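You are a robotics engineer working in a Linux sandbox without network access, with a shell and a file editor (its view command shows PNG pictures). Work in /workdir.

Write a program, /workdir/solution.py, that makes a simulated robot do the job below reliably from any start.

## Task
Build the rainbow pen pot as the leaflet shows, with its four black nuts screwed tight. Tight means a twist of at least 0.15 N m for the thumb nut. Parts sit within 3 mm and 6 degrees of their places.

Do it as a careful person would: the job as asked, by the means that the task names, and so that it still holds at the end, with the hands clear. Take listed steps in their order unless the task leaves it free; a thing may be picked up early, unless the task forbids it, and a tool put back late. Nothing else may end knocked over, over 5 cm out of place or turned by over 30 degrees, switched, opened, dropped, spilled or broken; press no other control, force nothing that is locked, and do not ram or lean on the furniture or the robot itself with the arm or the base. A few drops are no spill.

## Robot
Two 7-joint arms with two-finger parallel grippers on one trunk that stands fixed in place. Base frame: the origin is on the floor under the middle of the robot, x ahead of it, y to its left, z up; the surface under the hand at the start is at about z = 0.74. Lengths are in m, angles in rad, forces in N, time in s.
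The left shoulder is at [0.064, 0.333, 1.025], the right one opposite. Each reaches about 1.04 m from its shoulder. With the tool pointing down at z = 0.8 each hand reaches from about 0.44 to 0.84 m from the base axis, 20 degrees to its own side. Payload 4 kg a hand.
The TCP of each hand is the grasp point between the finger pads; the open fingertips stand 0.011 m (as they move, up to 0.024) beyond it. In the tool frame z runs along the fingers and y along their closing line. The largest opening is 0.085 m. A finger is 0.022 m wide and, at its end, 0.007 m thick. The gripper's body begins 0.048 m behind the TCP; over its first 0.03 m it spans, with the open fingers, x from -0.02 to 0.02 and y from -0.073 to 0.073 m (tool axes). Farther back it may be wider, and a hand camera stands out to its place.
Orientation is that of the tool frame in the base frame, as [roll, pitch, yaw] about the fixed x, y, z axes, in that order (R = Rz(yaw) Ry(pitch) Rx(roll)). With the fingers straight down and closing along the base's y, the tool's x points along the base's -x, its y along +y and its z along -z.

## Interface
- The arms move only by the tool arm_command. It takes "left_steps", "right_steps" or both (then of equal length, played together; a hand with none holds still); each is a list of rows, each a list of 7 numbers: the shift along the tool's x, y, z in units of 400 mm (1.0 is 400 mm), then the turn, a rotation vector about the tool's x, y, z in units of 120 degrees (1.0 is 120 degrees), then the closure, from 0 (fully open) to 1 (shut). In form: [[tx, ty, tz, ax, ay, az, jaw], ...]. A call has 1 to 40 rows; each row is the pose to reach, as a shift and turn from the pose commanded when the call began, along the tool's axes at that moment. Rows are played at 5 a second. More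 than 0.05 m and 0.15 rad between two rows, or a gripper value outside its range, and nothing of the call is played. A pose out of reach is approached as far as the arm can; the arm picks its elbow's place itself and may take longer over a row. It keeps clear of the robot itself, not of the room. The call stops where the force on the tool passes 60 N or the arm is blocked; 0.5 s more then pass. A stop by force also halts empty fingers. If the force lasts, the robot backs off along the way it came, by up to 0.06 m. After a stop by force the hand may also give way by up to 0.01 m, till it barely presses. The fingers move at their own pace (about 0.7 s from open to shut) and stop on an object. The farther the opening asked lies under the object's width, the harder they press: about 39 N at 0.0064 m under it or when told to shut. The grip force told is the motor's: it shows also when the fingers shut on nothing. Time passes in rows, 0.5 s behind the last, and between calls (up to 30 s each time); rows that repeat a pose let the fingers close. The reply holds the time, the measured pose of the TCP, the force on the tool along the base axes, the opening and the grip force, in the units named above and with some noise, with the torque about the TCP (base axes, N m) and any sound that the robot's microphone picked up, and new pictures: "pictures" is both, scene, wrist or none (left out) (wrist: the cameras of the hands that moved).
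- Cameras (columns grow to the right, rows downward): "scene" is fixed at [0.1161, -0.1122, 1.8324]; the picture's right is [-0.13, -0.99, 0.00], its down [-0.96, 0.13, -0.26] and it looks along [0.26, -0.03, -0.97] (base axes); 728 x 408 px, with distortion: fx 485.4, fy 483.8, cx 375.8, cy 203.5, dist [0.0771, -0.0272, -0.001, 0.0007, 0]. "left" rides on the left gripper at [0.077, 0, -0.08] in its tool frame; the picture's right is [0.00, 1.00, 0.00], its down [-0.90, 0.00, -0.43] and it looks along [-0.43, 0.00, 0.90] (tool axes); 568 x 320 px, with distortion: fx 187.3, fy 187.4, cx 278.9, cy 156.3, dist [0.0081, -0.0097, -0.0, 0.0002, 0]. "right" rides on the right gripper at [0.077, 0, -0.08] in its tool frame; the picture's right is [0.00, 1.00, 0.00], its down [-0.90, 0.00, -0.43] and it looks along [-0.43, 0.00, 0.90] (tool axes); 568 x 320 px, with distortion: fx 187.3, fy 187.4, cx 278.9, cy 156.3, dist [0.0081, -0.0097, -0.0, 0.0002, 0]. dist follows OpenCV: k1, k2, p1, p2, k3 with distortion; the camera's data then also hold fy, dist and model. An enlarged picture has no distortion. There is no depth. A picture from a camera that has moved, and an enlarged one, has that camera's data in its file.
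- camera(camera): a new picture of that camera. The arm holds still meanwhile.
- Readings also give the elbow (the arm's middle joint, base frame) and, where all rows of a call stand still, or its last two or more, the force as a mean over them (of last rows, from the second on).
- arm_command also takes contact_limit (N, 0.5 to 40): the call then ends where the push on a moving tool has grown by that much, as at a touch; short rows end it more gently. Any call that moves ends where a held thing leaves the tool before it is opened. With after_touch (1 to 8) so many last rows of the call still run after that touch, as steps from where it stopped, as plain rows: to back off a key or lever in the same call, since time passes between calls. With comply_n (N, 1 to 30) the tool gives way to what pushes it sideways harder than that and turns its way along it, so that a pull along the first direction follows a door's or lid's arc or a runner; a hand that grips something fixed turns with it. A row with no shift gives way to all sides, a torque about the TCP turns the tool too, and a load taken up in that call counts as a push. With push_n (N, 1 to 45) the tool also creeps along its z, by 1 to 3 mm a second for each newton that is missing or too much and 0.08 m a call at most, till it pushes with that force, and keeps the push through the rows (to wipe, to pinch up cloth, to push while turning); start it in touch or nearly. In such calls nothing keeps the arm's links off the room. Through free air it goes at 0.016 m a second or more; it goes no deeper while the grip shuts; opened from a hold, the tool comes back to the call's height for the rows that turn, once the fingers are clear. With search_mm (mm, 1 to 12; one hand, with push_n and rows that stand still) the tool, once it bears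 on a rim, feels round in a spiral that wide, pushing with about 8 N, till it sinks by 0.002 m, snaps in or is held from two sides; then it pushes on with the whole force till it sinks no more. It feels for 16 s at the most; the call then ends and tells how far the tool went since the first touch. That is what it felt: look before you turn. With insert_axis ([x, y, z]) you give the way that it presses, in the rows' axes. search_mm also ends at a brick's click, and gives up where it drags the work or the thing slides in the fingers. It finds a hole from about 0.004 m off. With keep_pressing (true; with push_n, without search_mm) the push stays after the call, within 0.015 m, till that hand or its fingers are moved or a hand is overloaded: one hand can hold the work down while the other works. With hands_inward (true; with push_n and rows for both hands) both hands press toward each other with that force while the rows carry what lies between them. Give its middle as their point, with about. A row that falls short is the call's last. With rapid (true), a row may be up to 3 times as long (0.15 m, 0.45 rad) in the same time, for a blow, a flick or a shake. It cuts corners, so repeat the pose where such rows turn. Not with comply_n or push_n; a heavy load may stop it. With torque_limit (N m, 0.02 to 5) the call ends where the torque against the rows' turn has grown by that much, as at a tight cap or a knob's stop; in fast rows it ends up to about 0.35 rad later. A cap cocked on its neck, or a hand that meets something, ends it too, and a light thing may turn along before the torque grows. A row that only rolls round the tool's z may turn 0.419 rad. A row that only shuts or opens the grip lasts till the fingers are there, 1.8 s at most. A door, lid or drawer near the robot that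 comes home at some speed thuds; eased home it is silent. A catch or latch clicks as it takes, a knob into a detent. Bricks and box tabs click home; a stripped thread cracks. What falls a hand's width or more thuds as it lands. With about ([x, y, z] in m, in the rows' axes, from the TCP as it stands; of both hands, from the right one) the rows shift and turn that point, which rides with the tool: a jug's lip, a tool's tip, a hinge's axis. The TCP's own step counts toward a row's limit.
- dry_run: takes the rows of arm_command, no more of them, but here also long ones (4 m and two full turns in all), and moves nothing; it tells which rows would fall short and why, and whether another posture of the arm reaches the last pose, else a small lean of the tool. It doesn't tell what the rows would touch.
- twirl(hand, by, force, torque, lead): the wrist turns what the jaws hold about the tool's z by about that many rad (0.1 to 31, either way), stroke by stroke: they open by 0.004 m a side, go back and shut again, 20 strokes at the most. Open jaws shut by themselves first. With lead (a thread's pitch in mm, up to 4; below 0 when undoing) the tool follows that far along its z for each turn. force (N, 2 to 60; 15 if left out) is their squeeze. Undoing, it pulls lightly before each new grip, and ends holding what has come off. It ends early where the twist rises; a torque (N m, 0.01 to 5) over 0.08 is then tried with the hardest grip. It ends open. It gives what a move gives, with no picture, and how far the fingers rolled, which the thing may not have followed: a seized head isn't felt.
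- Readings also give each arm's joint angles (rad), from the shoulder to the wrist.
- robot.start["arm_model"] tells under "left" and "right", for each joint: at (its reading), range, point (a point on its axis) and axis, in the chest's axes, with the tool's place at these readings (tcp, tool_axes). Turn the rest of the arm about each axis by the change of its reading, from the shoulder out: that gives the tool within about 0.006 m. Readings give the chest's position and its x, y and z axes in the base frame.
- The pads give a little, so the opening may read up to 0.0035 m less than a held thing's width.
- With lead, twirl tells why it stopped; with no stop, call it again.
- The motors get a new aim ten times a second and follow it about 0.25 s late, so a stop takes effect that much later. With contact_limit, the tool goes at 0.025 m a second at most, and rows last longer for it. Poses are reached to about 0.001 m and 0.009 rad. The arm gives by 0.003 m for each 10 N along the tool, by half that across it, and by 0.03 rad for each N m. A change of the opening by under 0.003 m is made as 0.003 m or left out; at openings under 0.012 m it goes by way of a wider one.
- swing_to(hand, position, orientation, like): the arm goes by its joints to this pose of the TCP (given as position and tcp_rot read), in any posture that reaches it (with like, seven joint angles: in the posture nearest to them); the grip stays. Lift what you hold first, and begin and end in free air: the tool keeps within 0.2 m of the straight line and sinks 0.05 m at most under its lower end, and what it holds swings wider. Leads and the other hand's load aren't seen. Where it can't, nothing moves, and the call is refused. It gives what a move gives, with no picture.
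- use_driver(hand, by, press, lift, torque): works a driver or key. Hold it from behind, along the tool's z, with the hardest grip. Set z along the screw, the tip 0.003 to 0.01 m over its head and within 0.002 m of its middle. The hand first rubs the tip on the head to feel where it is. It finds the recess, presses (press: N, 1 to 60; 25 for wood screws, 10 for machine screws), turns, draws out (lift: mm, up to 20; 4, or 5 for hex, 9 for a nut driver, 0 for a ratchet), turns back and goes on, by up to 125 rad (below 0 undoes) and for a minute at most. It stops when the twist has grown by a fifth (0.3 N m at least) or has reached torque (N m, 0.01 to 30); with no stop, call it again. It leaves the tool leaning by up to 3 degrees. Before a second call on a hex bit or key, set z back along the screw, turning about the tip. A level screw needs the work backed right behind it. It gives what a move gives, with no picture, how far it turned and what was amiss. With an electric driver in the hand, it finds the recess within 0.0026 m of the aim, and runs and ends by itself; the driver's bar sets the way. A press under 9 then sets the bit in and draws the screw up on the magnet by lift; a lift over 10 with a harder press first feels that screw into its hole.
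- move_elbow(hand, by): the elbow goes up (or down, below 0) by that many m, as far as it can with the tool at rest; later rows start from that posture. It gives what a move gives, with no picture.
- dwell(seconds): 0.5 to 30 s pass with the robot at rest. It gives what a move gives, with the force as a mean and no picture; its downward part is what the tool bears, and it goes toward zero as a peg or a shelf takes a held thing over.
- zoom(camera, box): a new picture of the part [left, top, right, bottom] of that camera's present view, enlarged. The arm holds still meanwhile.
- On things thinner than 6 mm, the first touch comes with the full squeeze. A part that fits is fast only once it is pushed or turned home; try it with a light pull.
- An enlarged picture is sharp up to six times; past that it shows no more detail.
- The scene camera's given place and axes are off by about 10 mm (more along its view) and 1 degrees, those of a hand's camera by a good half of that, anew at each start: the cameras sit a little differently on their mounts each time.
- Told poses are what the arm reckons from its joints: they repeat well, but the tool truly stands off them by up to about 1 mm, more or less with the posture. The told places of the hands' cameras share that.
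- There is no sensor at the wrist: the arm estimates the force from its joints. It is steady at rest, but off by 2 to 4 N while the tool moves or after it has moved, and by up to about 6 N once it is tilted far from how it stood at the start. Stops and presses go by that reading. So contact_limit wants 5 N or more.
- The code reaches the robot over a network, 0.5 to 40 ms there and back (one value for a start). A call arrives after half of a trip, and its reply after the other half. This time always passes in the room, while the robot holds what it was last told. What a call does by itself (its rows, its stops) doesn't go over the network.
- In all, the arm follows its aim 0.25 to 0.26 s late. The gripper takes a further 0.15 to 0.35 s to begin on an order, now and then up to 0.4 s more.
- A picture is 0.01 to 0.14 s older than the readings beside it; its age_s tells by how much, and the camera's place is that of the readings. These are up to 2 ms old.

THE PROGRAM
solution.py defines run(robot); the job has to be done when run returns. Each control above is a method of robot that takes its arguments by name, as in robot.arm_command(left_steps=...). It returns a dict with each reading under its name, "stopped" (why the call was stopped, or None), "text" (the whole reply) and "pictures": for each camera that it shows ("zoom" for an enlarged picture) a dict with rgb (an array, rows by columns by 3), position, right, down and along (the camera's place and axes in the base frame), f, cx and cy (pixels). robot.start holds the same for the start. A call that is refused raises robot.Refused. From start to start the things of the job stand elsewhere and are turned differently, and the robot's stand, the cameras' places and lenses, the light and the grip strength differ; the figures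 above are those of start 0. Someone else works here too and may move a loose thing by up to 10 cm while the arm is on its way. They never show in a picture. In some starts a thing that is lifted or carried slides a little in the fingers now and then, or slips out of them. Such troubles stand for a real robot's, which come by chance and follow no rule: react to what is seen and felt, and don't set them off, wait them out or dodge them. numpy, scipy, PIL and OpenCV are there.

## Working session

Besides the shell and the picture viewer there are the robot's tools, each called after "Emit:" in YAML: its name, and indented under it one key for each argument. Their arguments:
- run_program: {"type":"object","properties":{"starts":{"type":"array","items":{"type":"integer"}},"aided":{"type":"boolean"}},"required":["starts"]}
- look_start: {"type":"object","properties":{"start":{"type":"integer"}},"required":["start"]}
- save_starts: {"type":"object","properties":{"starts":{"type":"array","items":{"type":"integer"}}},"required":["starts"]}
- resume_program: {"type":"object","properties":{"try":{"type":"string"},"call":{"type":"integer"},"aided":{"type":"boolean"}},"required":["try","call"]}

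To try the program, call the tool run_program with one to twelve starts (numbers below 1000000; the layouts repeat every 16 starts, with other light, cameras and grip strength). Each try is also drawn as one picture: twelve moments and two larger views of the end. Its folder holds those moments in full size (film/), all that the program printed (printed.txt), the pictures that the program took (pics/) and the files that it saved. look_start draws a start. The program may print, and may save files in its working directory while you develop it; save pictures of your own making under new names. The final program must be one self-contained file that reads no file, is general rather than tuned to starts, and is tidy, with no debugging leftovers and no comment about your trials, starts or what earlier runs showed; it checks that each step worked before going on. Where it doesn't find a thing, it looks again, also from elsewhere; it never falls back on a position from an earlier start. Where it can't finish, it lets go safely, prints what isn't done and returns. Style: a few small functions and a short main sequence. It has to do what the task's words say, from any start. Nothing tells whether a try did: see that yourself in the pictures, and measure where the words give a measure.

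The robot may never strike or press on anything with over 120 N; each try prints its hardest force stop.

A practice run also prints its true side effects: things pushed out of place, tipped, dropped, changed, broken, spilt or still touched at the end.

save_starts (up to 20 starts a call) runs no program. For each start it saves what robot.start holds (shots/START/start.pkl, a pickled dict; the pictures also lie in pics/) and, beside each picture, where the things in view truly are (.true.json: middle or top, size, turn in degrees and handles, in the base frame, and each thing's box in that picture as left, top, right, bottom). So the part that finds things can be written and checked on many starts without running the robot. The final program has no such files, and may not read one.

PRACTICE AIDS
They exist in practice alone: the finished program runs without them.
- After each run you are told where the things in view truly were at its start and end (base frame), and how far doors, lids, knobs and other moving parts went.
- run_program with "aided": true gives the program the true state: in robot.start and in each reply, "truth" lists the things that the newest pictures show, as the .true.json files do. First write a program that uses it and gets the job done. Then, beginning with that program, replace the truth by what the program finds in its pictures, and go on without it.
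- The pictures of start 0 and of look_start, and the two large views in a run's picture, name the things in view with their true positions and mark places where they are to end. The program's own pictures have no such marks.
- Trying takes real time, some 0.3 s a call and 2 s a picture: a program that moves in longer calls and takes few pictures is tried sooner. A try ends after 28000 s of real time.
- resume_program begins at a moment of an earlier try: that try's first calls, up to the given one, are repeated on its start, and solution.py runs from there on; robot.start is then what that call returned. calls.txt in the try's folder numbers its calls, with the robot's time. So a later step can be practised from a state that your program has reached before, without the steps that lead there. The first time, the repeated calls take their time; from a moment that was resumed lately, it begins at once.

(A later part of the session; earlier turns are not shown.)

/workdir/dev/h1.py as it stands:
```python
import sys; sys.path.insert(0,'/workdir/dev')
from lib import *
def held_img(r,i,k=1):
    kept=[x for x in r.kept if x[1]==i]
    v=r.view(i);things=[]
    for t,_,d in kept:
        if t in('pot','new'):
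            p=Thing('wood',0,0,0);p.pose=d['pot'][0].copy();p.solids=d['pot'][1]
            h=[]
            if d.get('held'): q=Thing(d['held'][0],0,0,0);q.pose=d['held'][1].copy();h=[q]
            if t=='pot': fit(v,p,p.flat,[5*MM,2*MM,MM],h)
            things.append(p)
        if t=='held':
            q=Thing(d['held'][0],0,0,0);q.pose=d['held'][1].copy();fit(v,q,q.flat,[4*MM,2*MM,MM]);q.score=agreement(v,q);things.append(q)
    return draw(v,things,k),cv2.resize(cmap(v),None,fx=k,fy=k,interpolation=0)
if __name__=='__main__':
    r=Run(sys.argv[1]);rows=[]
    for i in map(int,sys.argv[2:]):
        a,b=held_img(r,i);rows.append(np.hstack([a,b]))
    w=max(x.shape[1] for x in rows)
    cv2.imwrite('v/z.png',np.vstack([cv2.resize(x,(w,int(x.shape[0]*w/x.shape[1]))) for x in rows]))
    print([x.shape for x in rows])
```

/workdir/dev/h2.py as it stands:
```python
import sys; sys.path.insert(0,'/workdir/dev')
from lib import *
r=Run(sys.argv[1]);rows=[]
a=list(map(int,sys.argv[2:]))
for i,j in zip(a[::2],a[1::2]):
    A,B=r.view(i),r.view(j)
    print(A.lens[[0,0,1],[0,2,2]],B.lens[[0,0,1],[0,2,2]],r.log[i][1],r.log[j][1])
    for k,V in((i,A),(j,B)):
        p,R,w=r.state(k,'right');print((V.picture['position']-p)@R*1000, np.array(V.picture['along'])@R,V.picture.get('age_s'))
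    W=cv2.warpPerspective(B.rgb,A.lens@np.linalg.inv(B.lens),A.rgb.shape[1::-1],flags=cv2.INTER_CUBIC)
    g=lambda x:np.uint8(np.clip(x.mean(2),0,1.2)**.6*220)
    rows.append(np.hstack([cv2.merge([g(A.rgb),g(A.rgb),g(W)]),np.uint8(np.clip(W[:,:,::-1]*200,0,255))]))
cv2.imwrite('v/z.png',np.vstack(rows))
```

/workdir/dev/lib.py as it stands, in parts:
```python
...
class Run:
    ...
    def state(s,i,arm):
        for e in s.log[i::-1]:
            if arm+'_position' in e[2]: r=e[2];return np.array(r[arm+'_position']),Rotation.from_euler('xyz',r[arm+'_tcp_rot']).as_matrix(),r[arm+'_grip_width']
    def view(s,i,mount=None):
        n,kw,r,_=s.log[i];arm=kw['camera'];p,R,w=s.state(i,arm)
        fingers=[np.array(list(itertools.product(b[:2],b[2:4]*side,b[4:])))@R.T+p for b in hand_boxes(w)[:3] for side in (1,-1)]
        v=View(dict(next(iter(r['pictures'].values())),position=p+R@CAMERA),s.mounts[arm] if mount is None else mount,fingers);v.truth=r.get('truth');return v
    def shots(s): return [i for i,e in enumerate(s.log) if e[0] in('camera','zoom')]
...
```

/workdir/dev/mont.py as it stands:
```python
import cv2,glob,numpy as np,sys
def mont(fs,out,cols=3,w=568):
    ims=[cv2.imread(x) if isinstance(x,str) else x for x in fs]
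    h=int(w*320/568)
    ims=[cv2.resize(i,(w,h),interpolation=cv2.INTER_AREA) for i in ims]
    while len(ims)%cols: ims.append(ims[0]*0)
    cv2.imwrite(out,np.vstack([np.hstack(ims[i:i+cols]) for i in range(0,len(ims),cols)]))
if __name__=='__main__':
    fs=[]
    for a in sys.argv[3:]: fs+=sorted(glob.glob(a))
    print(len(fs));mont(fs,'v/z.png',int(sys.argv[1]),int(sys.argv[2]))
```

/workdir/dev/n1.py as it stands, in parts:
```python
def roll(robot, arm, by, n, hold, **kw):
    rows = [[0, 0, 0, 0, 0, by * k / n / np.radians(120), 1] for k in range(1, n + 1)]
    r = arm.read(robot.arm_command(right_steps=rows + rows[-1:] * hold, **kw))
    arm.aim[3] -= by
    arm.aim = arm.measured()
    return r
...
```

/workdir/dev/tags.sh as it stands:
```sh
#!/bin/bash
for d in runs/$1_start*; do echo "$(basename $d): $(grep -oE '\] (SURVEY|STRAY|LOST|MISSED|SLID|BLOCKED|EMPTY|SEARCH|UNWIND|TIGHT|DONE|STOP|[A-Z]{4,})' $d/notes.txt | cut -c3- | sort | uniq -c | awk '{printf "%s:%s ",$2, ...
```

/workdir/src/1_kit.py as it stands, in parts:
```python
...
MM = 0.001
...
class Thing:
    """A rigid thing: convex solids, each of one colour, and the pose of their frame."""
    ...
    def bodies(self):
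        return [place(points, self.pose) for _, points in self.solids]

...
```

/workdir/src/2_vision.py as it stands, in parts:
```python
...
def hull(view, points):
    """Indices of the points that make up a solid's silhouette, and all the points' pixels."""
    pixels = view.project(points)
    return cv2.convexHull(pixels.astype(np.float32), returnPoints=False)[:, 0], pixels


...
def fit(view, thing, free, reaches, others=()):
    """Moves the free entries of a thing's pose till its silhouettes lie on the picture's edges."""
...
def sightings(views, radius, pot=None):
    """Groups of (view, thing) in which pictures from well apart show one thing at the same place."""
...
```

```bash
cd /workdir; for n in 32 33 34 36 37 38 39 40 41 42 43; do echo "== $n"; grep -E -B1 'SLID|BLOCKED|EMPTY|MISSED' runs/021_start$n/notes.txt | grep -v '^--' | grep -vE 'SLID$|BLOCKED$' | cut -c1-125 | sed 's/\.\([0-9]\)[0-9]*/.\1/g; s/ [0-9]*s\]/]/' | awk '!/MISSED/ || (c++<3)'; done
```

```text
== 32
[214] STOP add/take/lower/move stopped in row 1 (right hand): the force on the tool changed by as much as was asked; the
[214] MISSED blue 0.0 [-0.1, 0.0, 9.4]
[348] seen nut [0.3, 1.4] 0 0.9
[350] MISSED nut 0.0 [18.3, 44.5, 132.0]
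[358] seen nut [0.1, -0.3] 0 0.9
[360] MISSED nut 0.0 [17.0, 45.7, 131.8]
[368] seen nut [-0.1, 0.4] 0 0.9
[378] seen nut [0.0, -0.1] 0 0.9
[388] seen nut [0.6, -0.2] 0 0.9
[398] seen nut [0.0, 1.3] 0 0.9
[408] seen nut [-0.9, -1.3] 0 0.9
[418] seen nut [-0.6, -0.4] 0 0.9
[428] seen nut [1.0, 0.9] 0 0.9
[438] seen nut [-0.7, -0.1] 0 0.9
== 33
[234] STOP add/take/lift/move stopped in row 4 (right hand): the held thing left the tool; the commanded pose is now the
[235] EMPTY green
[430] down [-0.1, -0.0, 4.4, -2.0, -0.0, -0.5] [1.2, -1.4, 2.2]
[451] down [-0.2, 0.0, 5.0, 1.9, -3.7, 2.1] [1.6, -0.2, 2.1]
[456] down [0.2, -0.3, 5.2, -0.0, 3.8, -1.0] [0.4, -0.5, 1.6]
== 34
[96] STOP add/take/lift/move stopped in row 4 (left hand): the held thing left the tool; the commanded pose is now the m
[97] EMPTY orange
[178] held yellow [1.3, 0.1, -0.0] 0.9 0.0 [([1.5, -0.2, 20.6], 0)]
[283] held green [1.4, -0.1, 0.0] 0.9 0.0 [([1.5, 0.3, 20.0], 0)]
[312] held blue [1.8, -0.0, -0.0] 1.0 0.0 [([0.9, 0.3, 19.3], 0)]
[326] held blue [1.8, 0.0, 0.0] 1.0 0.0 [([1.0, 0.0, 20.6], 0)]
[355] held blue [2.0, 0.2, -0.0] 1.0 0.0 [([1.6, -0.0, 19.8], 0)]
[369] held blue [1.6, 0.4, 0.0] 1.0 0.0 [([0.2, 0.1, 19.7], 0)]
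[383] held blue [1.4, 0.2, -0.0] 1.0 0.0 [([1.5, 0.2, 19.8], 0)]
[397] held blue [1.8, 0.3, -0.0] 1.0 0.0 [([2.0, 0.2, 19.5], 0)]
[411] held blue [1.2, 0.1, -0.0] 1.0 0.0 [([1.7, -0.2, 20.8], 0)]
[440] held purple [3.2, -0.2, 0.0] 0.8 0.0 [([1.7, -0.1, 23.2], 0)]
[454] held purple [1.8, -0.1, -0.0] 0.9 0.0 [([1.7, 0.3, 19.6], 1)]
[468] held purple [1.7, -0.1, 0.0] 0.9 0.0 [([1.3, 0.5, 21.0], 0)]
== 36
[41] down [0.1, 0.2, 85.5, -2.4, -0.0, -8.5] [-1.0, 0.2, 1.4]
[152] pot [-0.1, -0.0, -0.4] 0.7
[153] EMPTY bead
== 37
[55] swung [-0.3, 0.3, 0.0, 1.6, -0.0, 1.2, 0.0] [0.4, 0.4, 1.0, 0.3, -0.0, -0.0]
[59] EMPTY red
[147] seen yellow [-1.7, -0.6] 0.0 1.0
[151] MISSED yellow 0.0 [-0.0, 0.1, 0.5]
[153] EMPTY yellow
[251] held bead [-3.3, 0.0, 0.0] 0.8 0.0 [([1.2, -0.2, 13.8], 0)]
[402] held nut [0.5, 0.2, -0.0] 0.3 0.0 []
[416] held nut [1.1, -0.3, 0.0] 0.3 0.0 []
[430] held nut [0.9, 0.1, -0.0] 0.3 0.0 []
[444] held nut [0.6, 0.2, -0.0] 0.3 0.0 []
[458] held nut [0.5, 0.1, -0.0] 0.4 0.0 []
[472] held nut [0.7, 0.2, -0.0] 0.3 0.0 []
[486] held nut [0.8, -0.1, -0.0] 0.3 0.0 []
[500] held nut [0.4, 0.4, 0.0] 0.3 0.0 []
[503] swung [-0.0, 0.3, 0.3, 1.6, -0.1, 1.2, 0.1] [0.4, -0.4, 1.0, -0.2, -0.0, 0.0]
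[507] EMPTY nut
[545] held nut [0.4, -0.0, -0.0] 0.3 0.0 []
[559] held nut [0.8, 0.2, 0.0] 0.3 0.0 []
== 38
[215] held green [1.4, 0.0, -0.0] 1.0 0.0 [([1.1, -0.0, 19.4], 0)]
[319] down [0.5, -0.2, 5.8, -0.9, 4.0, -1.3] [-1.3, -0.9, 0.4]
[324] down [0.1, 1.0, 4.8, -2.0, -1.7, -0.5] [1.9, -3.0, 1.9]
[327] held nut [0.0, 0.0, -0.0] 0.4 0.0 []
[341] held nut [0.5, -0.2, -0.0] 0.4 0.0 []
[355] held nut [0.3, -0.0, -0.0] 0.4 0.0 []
[371] down [-0.2, 0.2, 4.8, 0.0, 2.5, -0.0] [-0.6, -1.5, 0.9]
[376] down [-0.0, 0.0, 4.6, -0.0, -1.8, 0.9] [1.9, -1.7, 1.7]
[379] held nut [-0.1, 0.1, 0.0] 0.4 0.0 []
[427] down [-0.0, 0.3, 4.9, 0.9, 0.8, 4.0] [-1.1, -2.0, 0.9]
[457] held nut [-0.0, -0.0, -0.0] 0.4 0.0 []
== 39
[191] held bead [-2.5, 0.2, 0.0] 1.0 0.0 [([0.1, -0.9, 15.6], 1)]
[301] seen purple [0.4, -0.7] 0.0 1.0
[305] MISSED purple 0.0 [-0.3, 0.1, 0.0]
[307] EMPTY purple
== 40
[263] held purple [2.6, 0.0, -0.0] 0.8 0.0 []
[339] held nut [1.2, -0.8, 0.0] 0.8 0.0 []
[353] held nut [1.1, -0.8, -0.0] 0.8 0.0 []
[369] down [-0.0, 0.2, 5.5, 0.9, -2.0, -1.4] [-0.5, 1.1, 2.3]
[374] down [-0.1, -0.5, 5.0, -2.0, -2.0, -1.4] [0.6, 1.3, 1.0]
[379] down [0.2, 0.3, 6.0, -2.0, 3.9, 0.9] [-0.5, 1.0, 1.1]
[394] held nut [1.2, -0.5, -0.0] 0.8 0.0 []
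[408] held nut [1.1, -0.6, -0.0] 0.8 0.0 []
[422] held nut [1.0, -0.6, 0.0] 0.7 0.0 []
[438] down [0.4, -0.0, 6.0, 2.9, 0.4, 2.9] [-1.0, 1.8, 0.8]
[443] down [0.0, 0.0, 4.9, 1.0, 2.9, -2.8] [0.2, 2.3, 0.2]
[448] down [-0.2, -0.1, 4.8, 0.0, 1.1, 1.7] [-1.6, 1.0, 0.3]
[465] down [-0.4, -0.1, 5.5, -0.0, -0.9, -1.8] [-0.1, 3.2, 1.4]
[470] down [-0.1, -0.2, 5.5, -0.0, -0.9, -1.8] [0.6, 1.0, 1.8]
[475] down [-0.3, -0.1, 5.6, -0.0, -0.9, -1.8] [0.2, 2.0, 0.7]
[492] down [0.6, -0.4, 5.7, -2.0, 4.2, 1.9] [-0.5, 0.3, 1.6]
[528] held nut [1.0, -0.7, 0.0] 0.8 0.0 []
[542] held nut [1.7, -0.1, -0.0] 0.8 0.0 []
[558] down [0.2, -0.4, 4.8, 0.0, -5.3, 1.6] [-1.2, 2.3, 0.6]
[563] down [-0.2, 0.5, 4.9, 0.0, 2.8, -2.9] [-0.2, 0.7, 0.4]
[566] held nut [-1.0, 0.7, -0.0] 0.7 0.0 []
[580] held nut [1.3, -0.4, -0.0] 0.8 0.0 []
== 41
[31] seen red [-0.7, -0.9] 0.0 1.0
[35] MISSED red 0.0 [-0.0, 0.0, -0.6]
[37] EMPTY red
[77] held red [1.5, -0.1, -0.0] 0.9 0.0 [([0.1, -0.1, 20.4], 0)]
[149] swung [-0.0, 0.3, 0.3, 1.6, -0.1, 1.2, 0.1] [0.4, -0.4, 0.9, -0.3, -0.0, -0.0]
[153] EMPTY orange
[191] held orange [1.6, 0.0, -0.0] 0.8 0.0 [([0.9, 0.3, 20.3], 1)]
[193] STOP add/put_down/lower/move stopped in row 3 (right hand): the held thing left the tool; the commanded pose is no
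[195] EMPTY orange
[312] pot [0.5, 0.5, -0.8] 0.9
[313] EMPTY bead
[375] seen bead [0.0, 0.1] 0 0.9
[379] MISSED bead 0.0 [0.2, 0.2, 0.2]
[383] seen bead [0.2, 0.4] 0 0.9
[387] MISSED bead 0.0 [0.3, -0.3, -0.2]
[391] seen bead [-0.5, -0.9] 0 1.0
[399] seen bead [-1.4, -1.1] 0 1.0
[407] seen bead [0.6, -0.0] 0 0.9
[415] seen bead [-0.4, -1.1] 0 1.0
[423] seen bead [0.5, -0.0] 0 0.8
[431] seen bead [0.4, 0.2] 0 0.9
[439] seen bead [-0.0, -0.3] 0 0.9
[447] seen bead [0.0, 0.0] 0 0.9
== 42
[91] seen yellow [-1.4, -0.9] 0.0 1.0
[95] MISSED yellow 0.0 [0.3, 0.1, -0.3]
[97] EMPTY yellow
[151] held yellow [1.3, -0.0, 0.0] 0.9 0.0 [([1.2, -0.6, 20.4], 0)]
[165] held yellow [1.4, -0.0, -0.0] 0.9 0.0 [([1.2, -0.7, 20.1], 0)]
[360] down [0.3, -0.2, 5.1, 0.0, 0.0, 0.4] [1.2, -1.7, 0.0]
[426] down [-0.0, -0.2, 4.7, 0.0, -0.0, -0.5] [0.5, -2.8, 1.7]
== 43
[50] STOP add/take/lower/move stopped in row 1 (right hand): the force on the tool changed by as much as was asked; the c
[50] MISSED red 0.0 [0.9, 0.3, 9.4]
[168] held yellow [1.8, 0.1, 0.0] 0.7 0.0 [([1.1, 0.2, 19.8], 0)]
[362] held nut [3.0, -1.5, 0.0] 0.5 0.0 []
[422] STOP add/take/lower/move stopped in row 4 (right hand): the force on the tool changed by as much as was asked; the
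[422] MISSED nut 0.0 [-9.0, -3.8, 40.9]
```

```bash
cd /workdir; python3 dev/h2.py 021_start35 186 189 >/dev/null; cp v/z.png v/a.png; python3 dev/h1.py 021_start35 186 189; python3 -c "
import cv2,numpy as np
a=cv2.imread('v/a.png');b=cv2.imread('v/z.png');cv2.imwrite('v/z.png',np.vstack([a,b]))"
```

```text
[(319, 1136, 3), (319, 1136, 3)]
```

View /workdir/v/z.png

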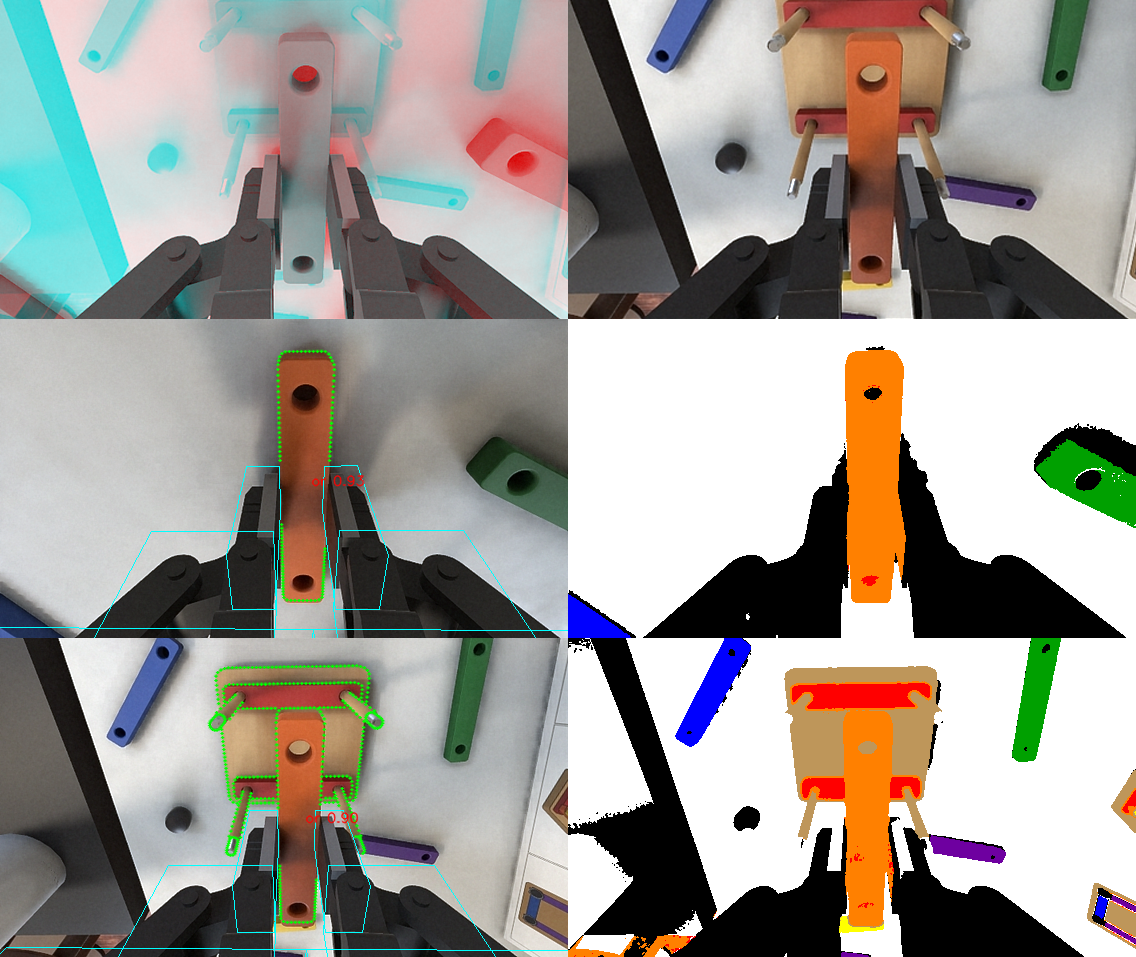

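```bash
cd /workdir; cat > dev/d1.py <<'E'
import sys; sys.path.insert(0,'/workdir/dev')
from lib import *
for d in sorted(glob.glob(f'runs/{sys.argv[1]}_start*')):
    r=Run(d[5:]);st={};lifts=0
    for i,(n,kw,rep,who) in enumerate(r.log):
        if 'right_position' not in rep: continue
        for a in('left','right'):
            w=rep[a+'_grip_width'];p=np.array(rep[a+'_position']);jaw=kw[a+'_steps'][-1][6] if a+'_steps' in kw else st.get(a,(0,0,0,0,0))[2]
            if n=='twirl': jaw=0
            o=st.get(a);t0=o[4] if o else 0
            if o and jaw==1 and o[2]!=1: t0=rep['time'];lifts+=w>.005
            if o and jaw==1 and o[2]==1 and o[0]>.008 and w<o[0]-.003:
                print(d[5:],i,a,n,who[-30:],'w %.1f>%.1f'%(o[0]*1000,w*1000),o[1].round(3),p.round(3),'held %.1f-%.1f s'%(o[3]-t0,rep['time']-t0),'lift#',lifts,(rep['stopped'] or '')[:40],[l for l in rep.get('text','').split('\n') if 'sound' in l or 'heard' in l])
            st[a]=(w,p,jaw,rep['time'],t0)
    print(d[5:],'lifts',lifts,'grip force',np.median([e[2]['right_grasp_force'] for e in r.log if e[2].get('right_grasp_force',0)>10]))
E
python3 dev/d1.py 021
```

```text
021_start32 lifts 18 grip force 30.8
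021_start33 234 right arm_command add/take/lift/move w 18.0>0.0 [0.524 0.146 0.766] [0.524 0.146 0.913] held 0.0-1.4 s lift# 12 stopped in row 4 (right hand): the held  []
021_start33 lifts 22 grip force 27.8
021_start34 96 left arm_command add/take/lift/move w 18.1>0.0 [0.63  0.137 0.766] [0.629 0.137 0.914] held 0.0-1.3 s lift# 5 stopped in row 4 (left hand): the held t []
021_start34 lifts 35 grip force 43.8
021_start35 lifts 11 grip force 42.8
021_start36 148 right arm_command read_on/locate_pot/travel/move w 20.4>0.0 [0.322 0.096 0.914] [ 0.453 -0.22   0.914] held 2.1-4.3 s lift# 8 stopped in row 9 (right hand): the held  ['heard: thud']
021_start36 lifts 11 grip force 35.8
021_start37 53 left arm_command add/put_down/travel/move w 18.0>0.0 [0.545 0.238 0.916] [0.48  0.182 0.916] held 1.5-2.6 s lift# 2 stopped in row 3 (left hand): the held t ['heard: thud']
021_start37 501 right arm_command add/put_down/travel/move w 25.6>0.0 [ 0.354 -0.155  0.915] [0.313 0.002 0.914] held 3.7-6.4 s lift# 28 stopped in row 8 (right hand): the held  ['heard: thud']
021_start37 lifts 30 grip force 43.8
021_start38 lifts 29 grip force 34.9
021_start39 lifts 23 grip force 35.8
021_start40 lifts 35 grip force 30.8
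021_start41 147 right arm_command add/put_down/travel/move w 17.9>0.0 [ 0.573 -0.2    0.914] [ 0.594 -0.264  0.915] held 2.1-3.8 s lift# 6 stopped in row 6 (right hand): the held  ['heard: thud']
021_start41 193 right arm_command add/put_down/lower/move w 17.9>0.0 [ 0.58  -0.32   0.915] [ 0.58  -0.32   0.808] held 5.7-10.3 s lift# 7 stopped in row 3 (right hand): the held  []
021_start41 308 right arm_command read_on/locate_pot/travel/move w 20.9>0.0 [0.282 0.069 0.915] [ 0.394 -0.093  0.914] held 2.1-3.7 s lift# 13 stopped in row 6 (right hand): the held  ['heard: thud']
021_start41 lifts 25 grip force 38.8
021_start42 lifts 24 grip force 27.8
021_start43 lifts 24 grip force 39.8
```

```bash
cd /workdir
cat > dev/d2.py <<'E'
import sys,re,glob,numpy as np
for d in sorted(glob.glob(f'runs/{sys.argv[1]}_start*')):
    out=[];first=None;acc=np.zeros(2);on=False
    for l in open(d+'/notes.txt'):
        w=l.split()
        if len(w)<4: continue
        nums=lambda: np.array(eval(l[l.index('[',2):l.index(']',l.index('[',2))+1]))
        if w[2]=='grip': on=w[4]=='nut';first=None;acc=np.zeros(2)
        if on and w[2]=='held':
            if first is None: first=nums()
            else: acc=acc+nums()[:2]
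        if on and w[2]=='down':
            n=nums();out.append('%s(%.1f,%.1f|%.1f,%.1f)'%('X' if n[2]>3.5 else 'ok',*acc,*n[:2]))
    print(d[-2:],' '.join(out))
E
python3 dev/d2.py 021; grep -E "mount right" runs/021_start*/notes.txt | cut -c6-130 | sed 's/\.\([0-9]\)[0-9]*/.\1/g'; sed -n '/^\[34[0-9] /p;/^\[35[0-9] /p' runs/021_start32/notes.txt | cut -c1-250
```

```text
32 ok(0.8,0.1|0.2,0.1) ok(0.9,-0.0|0.2,0.8)
33 ok(0.8,-0.4|-0.3,-0.5) ok(0.9,-0.7|-0.6,0.3) X(0.9,-0.7|-0.1,-0.1) ok(1.0,-0.6|-0.0,0.3) X(0.3,-0.2|-0.3,0.1) X(0.3,-0.1|0.3,-0.3) ok(0.8,-0.7|0.1,-0.1)
34 ok(0.7,-0.3|-0.1,-0.3) ok(0.8,-0.4|-0.2,-0.1) ok(0.8,-0.1|0.3,-0.2) ok(0.8,-0.4|-0.2,0.2)
35 
36 
37 
38 X(0.7,0.3|0.6,-0.2) X(0.2,0.0|0.2,1.0) X(-0.1,-0.3|-0.2,0.3) X(-0.3,-0.1|-0.0,0.0) ok(0.3,-0.1|-0.3,-0.0) ok(0.2,-0.1|0.2,0.8) X(0.5,-0.0|-0.1,0.4) ok(-0.0,-0.2|0.2,-0.5) ok(0.3,-0.0|-0.3,0.3)
39 ok(0.5,-0.0|0.8,0.2) ok(0.4,0.0|0.9,0.4) ok(0.9,-0.1|0.1,-0.2) ok(0.6,-0.1|0.4,0.4)
40 ok(1.0,-0.6|-0.1,0.7) ok(0.8,-0.5|-0.9,-0.3) X(0.3,0.1|-0.0,0.2) X(0.4,-0.2|-0.1,-0.5) X(0.2,-0.0|0.3,0.3) X(0.3,-0.0|0.4,-0.0) X(1.1,-0.7|0.0,0.0) X(0.9,-0.6|-0.3,-0.2) X(0.3,0.1|-0.4,-0.1) X(-0.1,0.0|-0.2,-0.3) X(-0.0,0.0|-0.4,-0.2) X(0.5,-0.1|0.6,-0.5) ok(0.4,-0.1|-0.2,-0.8) X(1.1,-0.4|0.2,-0.5) X(1.2,-0.8|-0.2,0.5) ok(1.0,-0.5|-0.9,-0.2)
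41 
42 X(0.6,-0.1|0.4,-0.3) ok(0.6,-0.2|-0.1,-0.7) ok(0.5,0.0|-0.6,-0.6) ok(0.5,0.2|-0.4,-0.1) X(0.5,-0.1|-0.1,-0.2) ok(0.7,-0.1|-0.1,0.0)
43 ok(0.5,-0.3|0.4,0.1) ok(0.5,-0.2|0.8,-0.3) ok(0.5,-0.3|0.4,0.1) ok(1.2,-0.1|0.2,0.4)
021_start32/notes.txt:[29 44s] mount right [-5.1, -1.5, -3.7, 3.4, -2.1, 13.7] True
021_start33/notes.txt:[29 43s] mount right [2.2, 7.2, -2.7, 4.2, 5.1, 8.9] True
021_start34/notes.txt:[29 44s] mount right [-0.7, 7.5, 2.2, -1.1, 6.9, 7.4] True
021_start35/notes.txt:[29 44s] mount right [-3.9, 0.2, -7.4, 2.5, -16.3, 6.6] True
021_start36/notes.txt:[29 44s] mount right [5.1, 8.6, -6.4, 4.4, -0.1, 10.1] True
021_start37/notes.txt:[29 44s] mount right [-5.1, 1.8, 4.4, 11.4, 6.7, 0.4] True
021_start38/notes.txt:[29 45s] mount right [3.9, -5.3, 2.2, 1.8, 15.2, 8.9] True
021_start39/notes.txt:[30 45s] mount right [-0.7, 1.0, 2.8, 0.8, -1.8, 0.3] True
021_start40/notes.txt:[29 43s] mount right [-0.5, 4.9, 3.8, -1.1, 3.6, -1.8] True
021_start41/notes.txt:[29 45s] mount right [5.2, 8.2, 14.3, -4.0, -3.7, 11.3] True
021_start42/notes.txt:[29 45s] mount right [0.7, -2.4, -7.7, 7.3, 2.5, -7.4] True
021_start43/notes.txt:[30 48s] mount right [3.5, -4.6, -4.0, -2.9, 4.9, 2.5] True
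[342 687s] new 0.8571 0.827
[342 687s] grip left nut [0.2051, -0.3143, 0.766, 4.7847, 0.0, 0.0] shift 0.0 cost 4.0001
[344 696s] UNWIND left False [1.152, 0.845, -0.333, 1.011, 0.251, 1.326, -0.082] [0.2051, -0.3143, 0.915, -1.4985, 0.0, 0.0]
[346 702s] swung [-0.3, 0.323, 0.017, 1.62, -0.005, 1.203, 0.023] [0.4653, 0.4598, 1.0003, 0.295, -0.0021, -0.0]
[348 706s] seen nut [0.383, 1.43] 0 0.9688
[350 710s] MISSED nut 0.036 [18.3641, 44.5817, 132.0]
[352 712s] grip left nut [0.2054, -0.3129, 0.766, 4.7847, 0.0, 0.0] shift 0.0 cost 4.0001
[353 712s] UNWIND left False [0.911, 1.134, -1.222, 0.976, 1.021, 1.553, -0.419] [0.2054, -0.3129, 0.915, -1.4985, 0.0, 0.0]
[356 724s] swung [-0.318, 0.319, -0.002, 1.623, -0.002, 1.197, 0.021] [0.4649, 0.4604, 1.0002, 0.297, 0.0005, -0.0015]
[358 728s] seen nut [0.1633, -0.3786] 0 0.9688
```

```bash
cd /workdir; f(){ sed 's/\.\([0-9][0-9][0-9]\)[0-9]*/.\1/g; s/ [0-9]*s\]/]/' | cut -c1-130; }; grep -E 'SURVEY|LOST|STRAY|EMPTY|MISSED' runs/021_start33/notes.txt | f; echo; grep -E 'SURVEY|LOST|STRAY|EMPTY|MISSED' runs/021_start43/notes.txt | f; awk -F'[][ ]' '$2>=415 && $2<=432' runs/021_start43/notes.txt | f; echo; grep -E 'SURVEY|LOST|STRAY|EMPTY|MISSED' runs/021_start41/notes.txt | f; grep -B1 -A1 SEARCH runs/021_start34/notes.txt | f;  grep -E 'SURVEY|LOST|STRAY' runs/021_start40/notes.txt | f
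```

```text
[29] SURVEY bebebebeblblgrgrnunununuororpupurereyeye 20 [0.539, -0.241, 0.749, 0.0, 0.0, 3.022] 51
[31] STRAY red [0.314, -0.301, 1.218] 0.804
[32] LOST red [0.318, -0.284, 1.218]
[75] SURVEY bebebebeblblgrgrnunununuororpupureyeye 19 [0.539, -0.242, 0.749, 0.0, 0.0, 3.024] 51
[226] STRAY orange [0.585, 0.227, 3.142] 0.407
[235] EMPTY green
[263] SURVEY blblgrgrnunununupu 9 [0.541, -0.240, 0.749, 0.0, 0.0, 3.031] 51
[366] SURVEY nunununupu 5 [0.543, -0.240, 0.749, 0.0, 0.0, 3.037] 51

[30] SURVEY bebebebeblblgrgrnununununuororpupurereyeye 21 [0.335, -0.086, 0.749, 0.0, 0.0, 0.023] 92
[50] MISSED red 0.027 [0.983, 0.383, 9.4]
[54] STRAY red [0.387, 0.104, 0.437] 1.0
[55] LOST red [0.336, 0.108, 0.466]
[84] SURVEY bebebebeblblgrgrnunununununuororpupureyeye 21 [0.334, -0.087, 0.749, 0.0, 0.0, 0.022] 92
[422] MISSED nut 0.035 [-9.068, -3.845, 40.954]
[426] STRAY nut [0.649, -0.213, 0.038] 0.428
[426] STRAY nut [0.755, -0.220, 3.053] 0.562
[427] LOST nut [0.645, -0.26, 2.795]
[430] LOST nut [0.458, -0.392, 2.428]
[415] twirl 12.566 6 None [0.281, -0.127, 0.874, -0.073, 0.001, -0.004] 0.038
[418] new 0.325 0.551
[418] grip right nut [0.641, -0.264, 0.768, 6.722, 0.407, 0.191] shift 0.0 cost 6.971
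[420] seen nut [-4.018, 0.981] 0 0.428
[422] STOP add/take/lower/move stopped in row 4 (right hand): the force on the tool changed by as much as was asked; the commanded
[422] MISSED nut 0.035 [-9.068, -3.845, 40.954]
[424] grip right nut [0.643, -0.262, 0.767, 7.115, 0.134, 0.147] shift 0.0 cost 6.06
[426] STRAY nut [0.649, -0.213, 0.038] 0.428
[426] STRAY nut [0.755, -0.220, 3.053] 0.562
[427] LOST nut [0.645, -0.26, 2.795]
[427] grip right nut [0.458, -0.392, 0.766, 5.177, 0.0, 0.0] shift 0.0 cost 28.779
[430] LOST nut [0.458, -0.392, 2.428]
[430] grip right nut [0.458, -0.392, 0.766, 6.247, 0.0, 0.0] shift 0.0 cost 0.000
[432] seen nut [-1.228, -0.9] 0 1.0

[29] SURVEY bebebebeblblgrgrnununununuororpupurereyeye 21 [0.466, -0.192, 0.749, 0.0, 0.0, 0.020] 44
[35] MISSED red 0.0 [-0.091, 0.064, -0.6]
[37] EMPTY red
[65] SURVEY bebebebeblblgrgrnununununuororpupurereyeye 21 [0.466, -0.192, 0.749, 0.0, 0.0, 0.020] 44
[67] STRAY orange [0.232, -0.408, 1.575] 0.393
[153] EMPTY orange
[181] SURVEY bebebebeblblgrgrnununununuorpupuyeye 18 [0.466, -0.193, 0.749, 0.0, 0.0, 0.016] 44
[195] EMPTY orange
[223] SURVEY bebebebeblblgrgrnununununuorpupuyeye 18 [0.466, -0.193, 0.749, 0.0, 0.0, 0.016] 44
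[313] EMPTY bead
[341] SURVEY bebebeblblgrgrnununununupupu 14 [0.465, -0.193, 0.749, 0.0, 0.0, 0.017] 44
[373] STRAY nut [0.379, -0.142, 1.583] 0.354
[379] MISSED bead 0.023 [0.203, 0.277, 0.2]
[387] MISSED bead 0.023 [0.331, -0.326, -0.2]
[395] MISSED bead 0.023 [0.635, 0.154, 0.3]
[403] MISSED bead 0.023 [0.383, -0.309, -0.2]
[411] MISSED bead 0.023 [-0.147, -0.306, 0.0]
[419] MISSED bead 0.023 [-0.294, -0.176, 0.4]
[427] MISSED bead 0.023 [-0.230, -0.430, -0.3]
[435] MISSED bead 0.023 [-0.134, 0.102, -0.3]
[443] MISSED bead 0.023 [-0.196, 0.806, 0.4]
[451] MISSED bead 0.023 [0.093, 0.692, -0.3]
[521] pot [-3.774, 0.794, -29.190] 0.484
[522] SEARCH [-3.774, 0.794, -129.190]
[524] pot [-1.546, 1.129, 27.825] 0.922
[29] SURVEY bebebebeblblgrgrnununununuororpupurereyeye 21 [0.487, -0.163, 0.749, 0.0, 0.0, 1.290] 64
[503] STRAY nut [0.710, -0.222, 1.674] 0.421
[504] LOST nut [0.666, -0.221, 1.440]
```

```bash
cd /workdir; cat > dev/sv2.py <<'E'
import sys; sys.path.insert(0,'/workdir/dev')
from lib import *
for d in sorted(glob.glob(f'runs/{sys.argv[1]}_start*')):
    r=Run(d[5:]);end=next(i for t,i,k in r.kept if t=='survey');K=next(k for t,i,k in r.kept if t=='survey')
    views=[r.view(i) for i in r.shots() if i<=end]
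    out=[]
    for g in sightings(views,8*MM):
        t=max(g,key=lambda s:s[1].score*s[0].scale(s[1].pose[:3]))[1];sc=sorted([x[1].score for x in g])[::-1]
        if sc[1]<.75 or len(g)<3: out.append('%s(%.2f,%.2f) %s'%(t.kind,*t.pose[:2],' '.join('%d'%(100*x) for x in sc)))
    print(d[-2:],' | '.join(out))
E
python3 dev/sv2.py 021; grep -h '] seen' runs/021_*/notes.txt | awk '{print $4, int($NF*10)/10}' | sort | uniq -c | awk '$3<0.8{printf "%s:%s x%s; ",$2,$3,$1}'
cat > dev/s1.py <<'E'
import sys; sys.path.insert(0,'/workdir/dev')
from lib import *
def slopes(rgb):
    down, right = np.gradient(cv2.GaussianBlur(np.sqrt(rgb), (0, 0), 1), axis=(0, 1))
    doubled = ((right + 1j * down) ** 2).sum(2)
    return doubled / (abs(doubled) + 1e-4)
def shift(before, after, part):
    old = cv2.warpPerspective(before.rgb, after.lens @ np.linalg.inv(before.lens), after.names.shape[::-1])
    mask = np.zeros(after.names.shape, np.uint8)
    for body, inside in [(part.bodies()[0], 1)] + [(b, 0) for b in after.hand]:
        corners, pixels = hull(after, body)
        cv2.fillConvexPoly(mask, np.int32(pixels[corners].round()), inside)
        if inside: mask = cv2.dilate(mask, np.ones((3, 3)))
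    old, new, scale = slopes(old) * mask, slopes(after.rgb).conj(), after.scale(part.pose[:3])
    steps = np.arange(-int(0.01 * scale), int(0.01 * scale) + 1)
    scores = np.array([(np.roll(old, step, 0) * new).real.sum() for step in steps])/(abs(old)**2).sum()
    return steps[scores.argmax()] / scale, scores.max(), scores[abs(steps-steps[scores.argmax()])>3].max()
if __name__=='__main__':
  for d in sorted(glob.glob(f'runs/{sys.argv[1]}_start*')):
    r=Run(d[5:]);ref=None;out=[];S={}
    for t,i,k in r.kept:
        if t!='held': continue
        if 'take' in r.log[i][3]: ref=r.view(i);q=Thing(k['held'][0],0,0,0);q.pose=k['held'][1].copy();fit(ref,q,q.flat,[4*MM,2*MM,MM]);p,R,w=r.state(i,'right');ins=(q.pose[:3]-p)@R;yaw=q.pose[5]-np.arctan2(R[1,0],R[0,0]);continue
        v=r.view(i);p,R,w=r.state(i,'right');q.pose=np.r_[p+R@ins,0,0,yaw+np.arctan2(R[1,0],R[0,0])]
        s,a,b=shift(ref,v,q);S.setdefault('round' if q.kind=='bead' else 'nut' if q.round else 'stick',[]).append((a,a-b))
        if abs(s)>.0006: out.append('%d %s %.1f %.2f %.2f'%(i,q.kind,s*1000,a,b))
    print(d[-2:],out,{k:np.min(x,0).round(2).tolist() for k,x in S.items()})
E
python3 dev/s1.py 021
```

```text
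32 green(0.34,0.09) 70 69 68 66 64 60 59 50 | nut(0.21,-0.31) 80 65 60 | wood(0.32,-0.17) 68 62 61 60 46 41 | nut(0.72,-0.41) 50 45
33 wood(0.54,-0.24) 60 60 58 57 55 55 50 | purple(0.57,-0.38) 100 97 | purple(0.55,-0.70) 96 70
34 wood(0.36,-0.22) 56 49 42 40 38 | red(0.29,-0.53) 100 100
35 wood(0.39,-0.18) 62 62 61 51 51 47 42 | red(0.29,-0.64) 100 100
36 wood(0.45,-0.23) 57 54 53 42 40 | purple(0.59,-0.54) 88 87
37 nut(0.31,-0.41) 100 95 | wood(0.35,-0.15) 63 62 55 52 45 44
38 wood(0.37,-0.12) 61 60 58 57 56 54 53 48
39 wood(0.62,-0.26) 63 57 47 42 35 | nut(0.85,-0.47) 40 40 | nut(0.79,-0.49) 45 40
40 red(0.65,0.18) 100 100 | wood(0.49,-0.16) 65 62 61 61 60 58 38 | nut(0.67,-0.22) 60 40
41 wood(0.47,-0.19) 60 59 58 54 53 53 40 | nut(0.75,-0.23) 40 40
42 wood(0.43,-0.24) 57 56 56 53 52 46 39 | blue(0.36,-0.36) 96 96
43 green(0.23,0.05) 72 54 51 | wood(0.34,-0.09) 57 57 50 45 38 35 | blue(0.25,0.24) 100 90 | nut(0.70,-0.24) 45 40
nut:0.4 x1; 32 ['99 yellow -1.4 0.67 0.54', '129 bead 0.7 0.59 0.33'] {'stick': [0.6399999856948853, 0.11999999731779099], 'round': [0.5899999737739563, 0.25999999046325684], 'nut': [0.4300000071525574, 0.14000000059604645]}
33 ['219 bead 1.1 0.59 0.33'] {'stick': [0.6200000047683716, 0.10999999940395355], 'round': [0.5600000023841858, 0.25999999046325684], 'nut': [0.5, 0.20000000298023224]}
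34 ['40 red -1.3 0.64 0.54', '297 green -1.3 0.59 0.46', '440 purple -1.3 0.64 0.51'] {'stick': [0.5400000214576721, 0.09000000357627869], 'round': [0.5299999713897705, 0.20999999344348907], 'nut': [0.3400000035762787, 0.07999999821186066]}
35 ['147 orange -0.9 0.67 0.53'] {'stick': [0.6600000262260437, 0.12999999523162842]}
36 ['44 red -0.9 0.67 0.54'] {'stick': [0.550000011920929, 0.10000000149011612], 'round': [0.5400000214576721, 0.23999999463558197]}
37 ['251 bead 3.4 0.61 0.40'] {'stick': [0.6600000262260437, 0.14000000059604645], 'round': [0.6100000143051147, 0.20999999344348907], 'nut': [0.3700000047683716, 0.09000000357627869]}
38 [] {'stick': [0.6000000238418579, 0.14000000059604645], 'round': [0.5099999904632568, 0.2199999988079071], 'nut': [0.3799999952316284, 0.12999999523162842]}
39 ['191 bead 1.7 0.57 0.37'] {'stick': [0.6399999856948853, 0.11999999731779099], 'round': [0.5699999928474426, 0.20999999344348907], 'nut': [0.4300000071525574, 0.14000000059604645]}
40 [] {'stick': [0.5699999928474426, 0.07999999821186066], 'round': [0.6100000143051147, 0.28999999165534973], 'nut': [0.25, 0.10000000149011612]}
41 [] {'stick': [0.5600000023841858, 0.07000000029802322], 'round': [0.5, 0.23999999463558197]}
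42 [] {'stick': [0.6100000143051147, 0.12999999523162842], 'round': [0.5400000214576721, 0.25999999046325684], 'nut': [0.41999998688697815, 0.17000000178813934]}
43 [] {'stick': [0.6299999952316284, 0.11999999731779099], 'round': [0.5899999737739563, 0.25], 'nut': [0.5799999833106995, 0.1899999976158142]}
```

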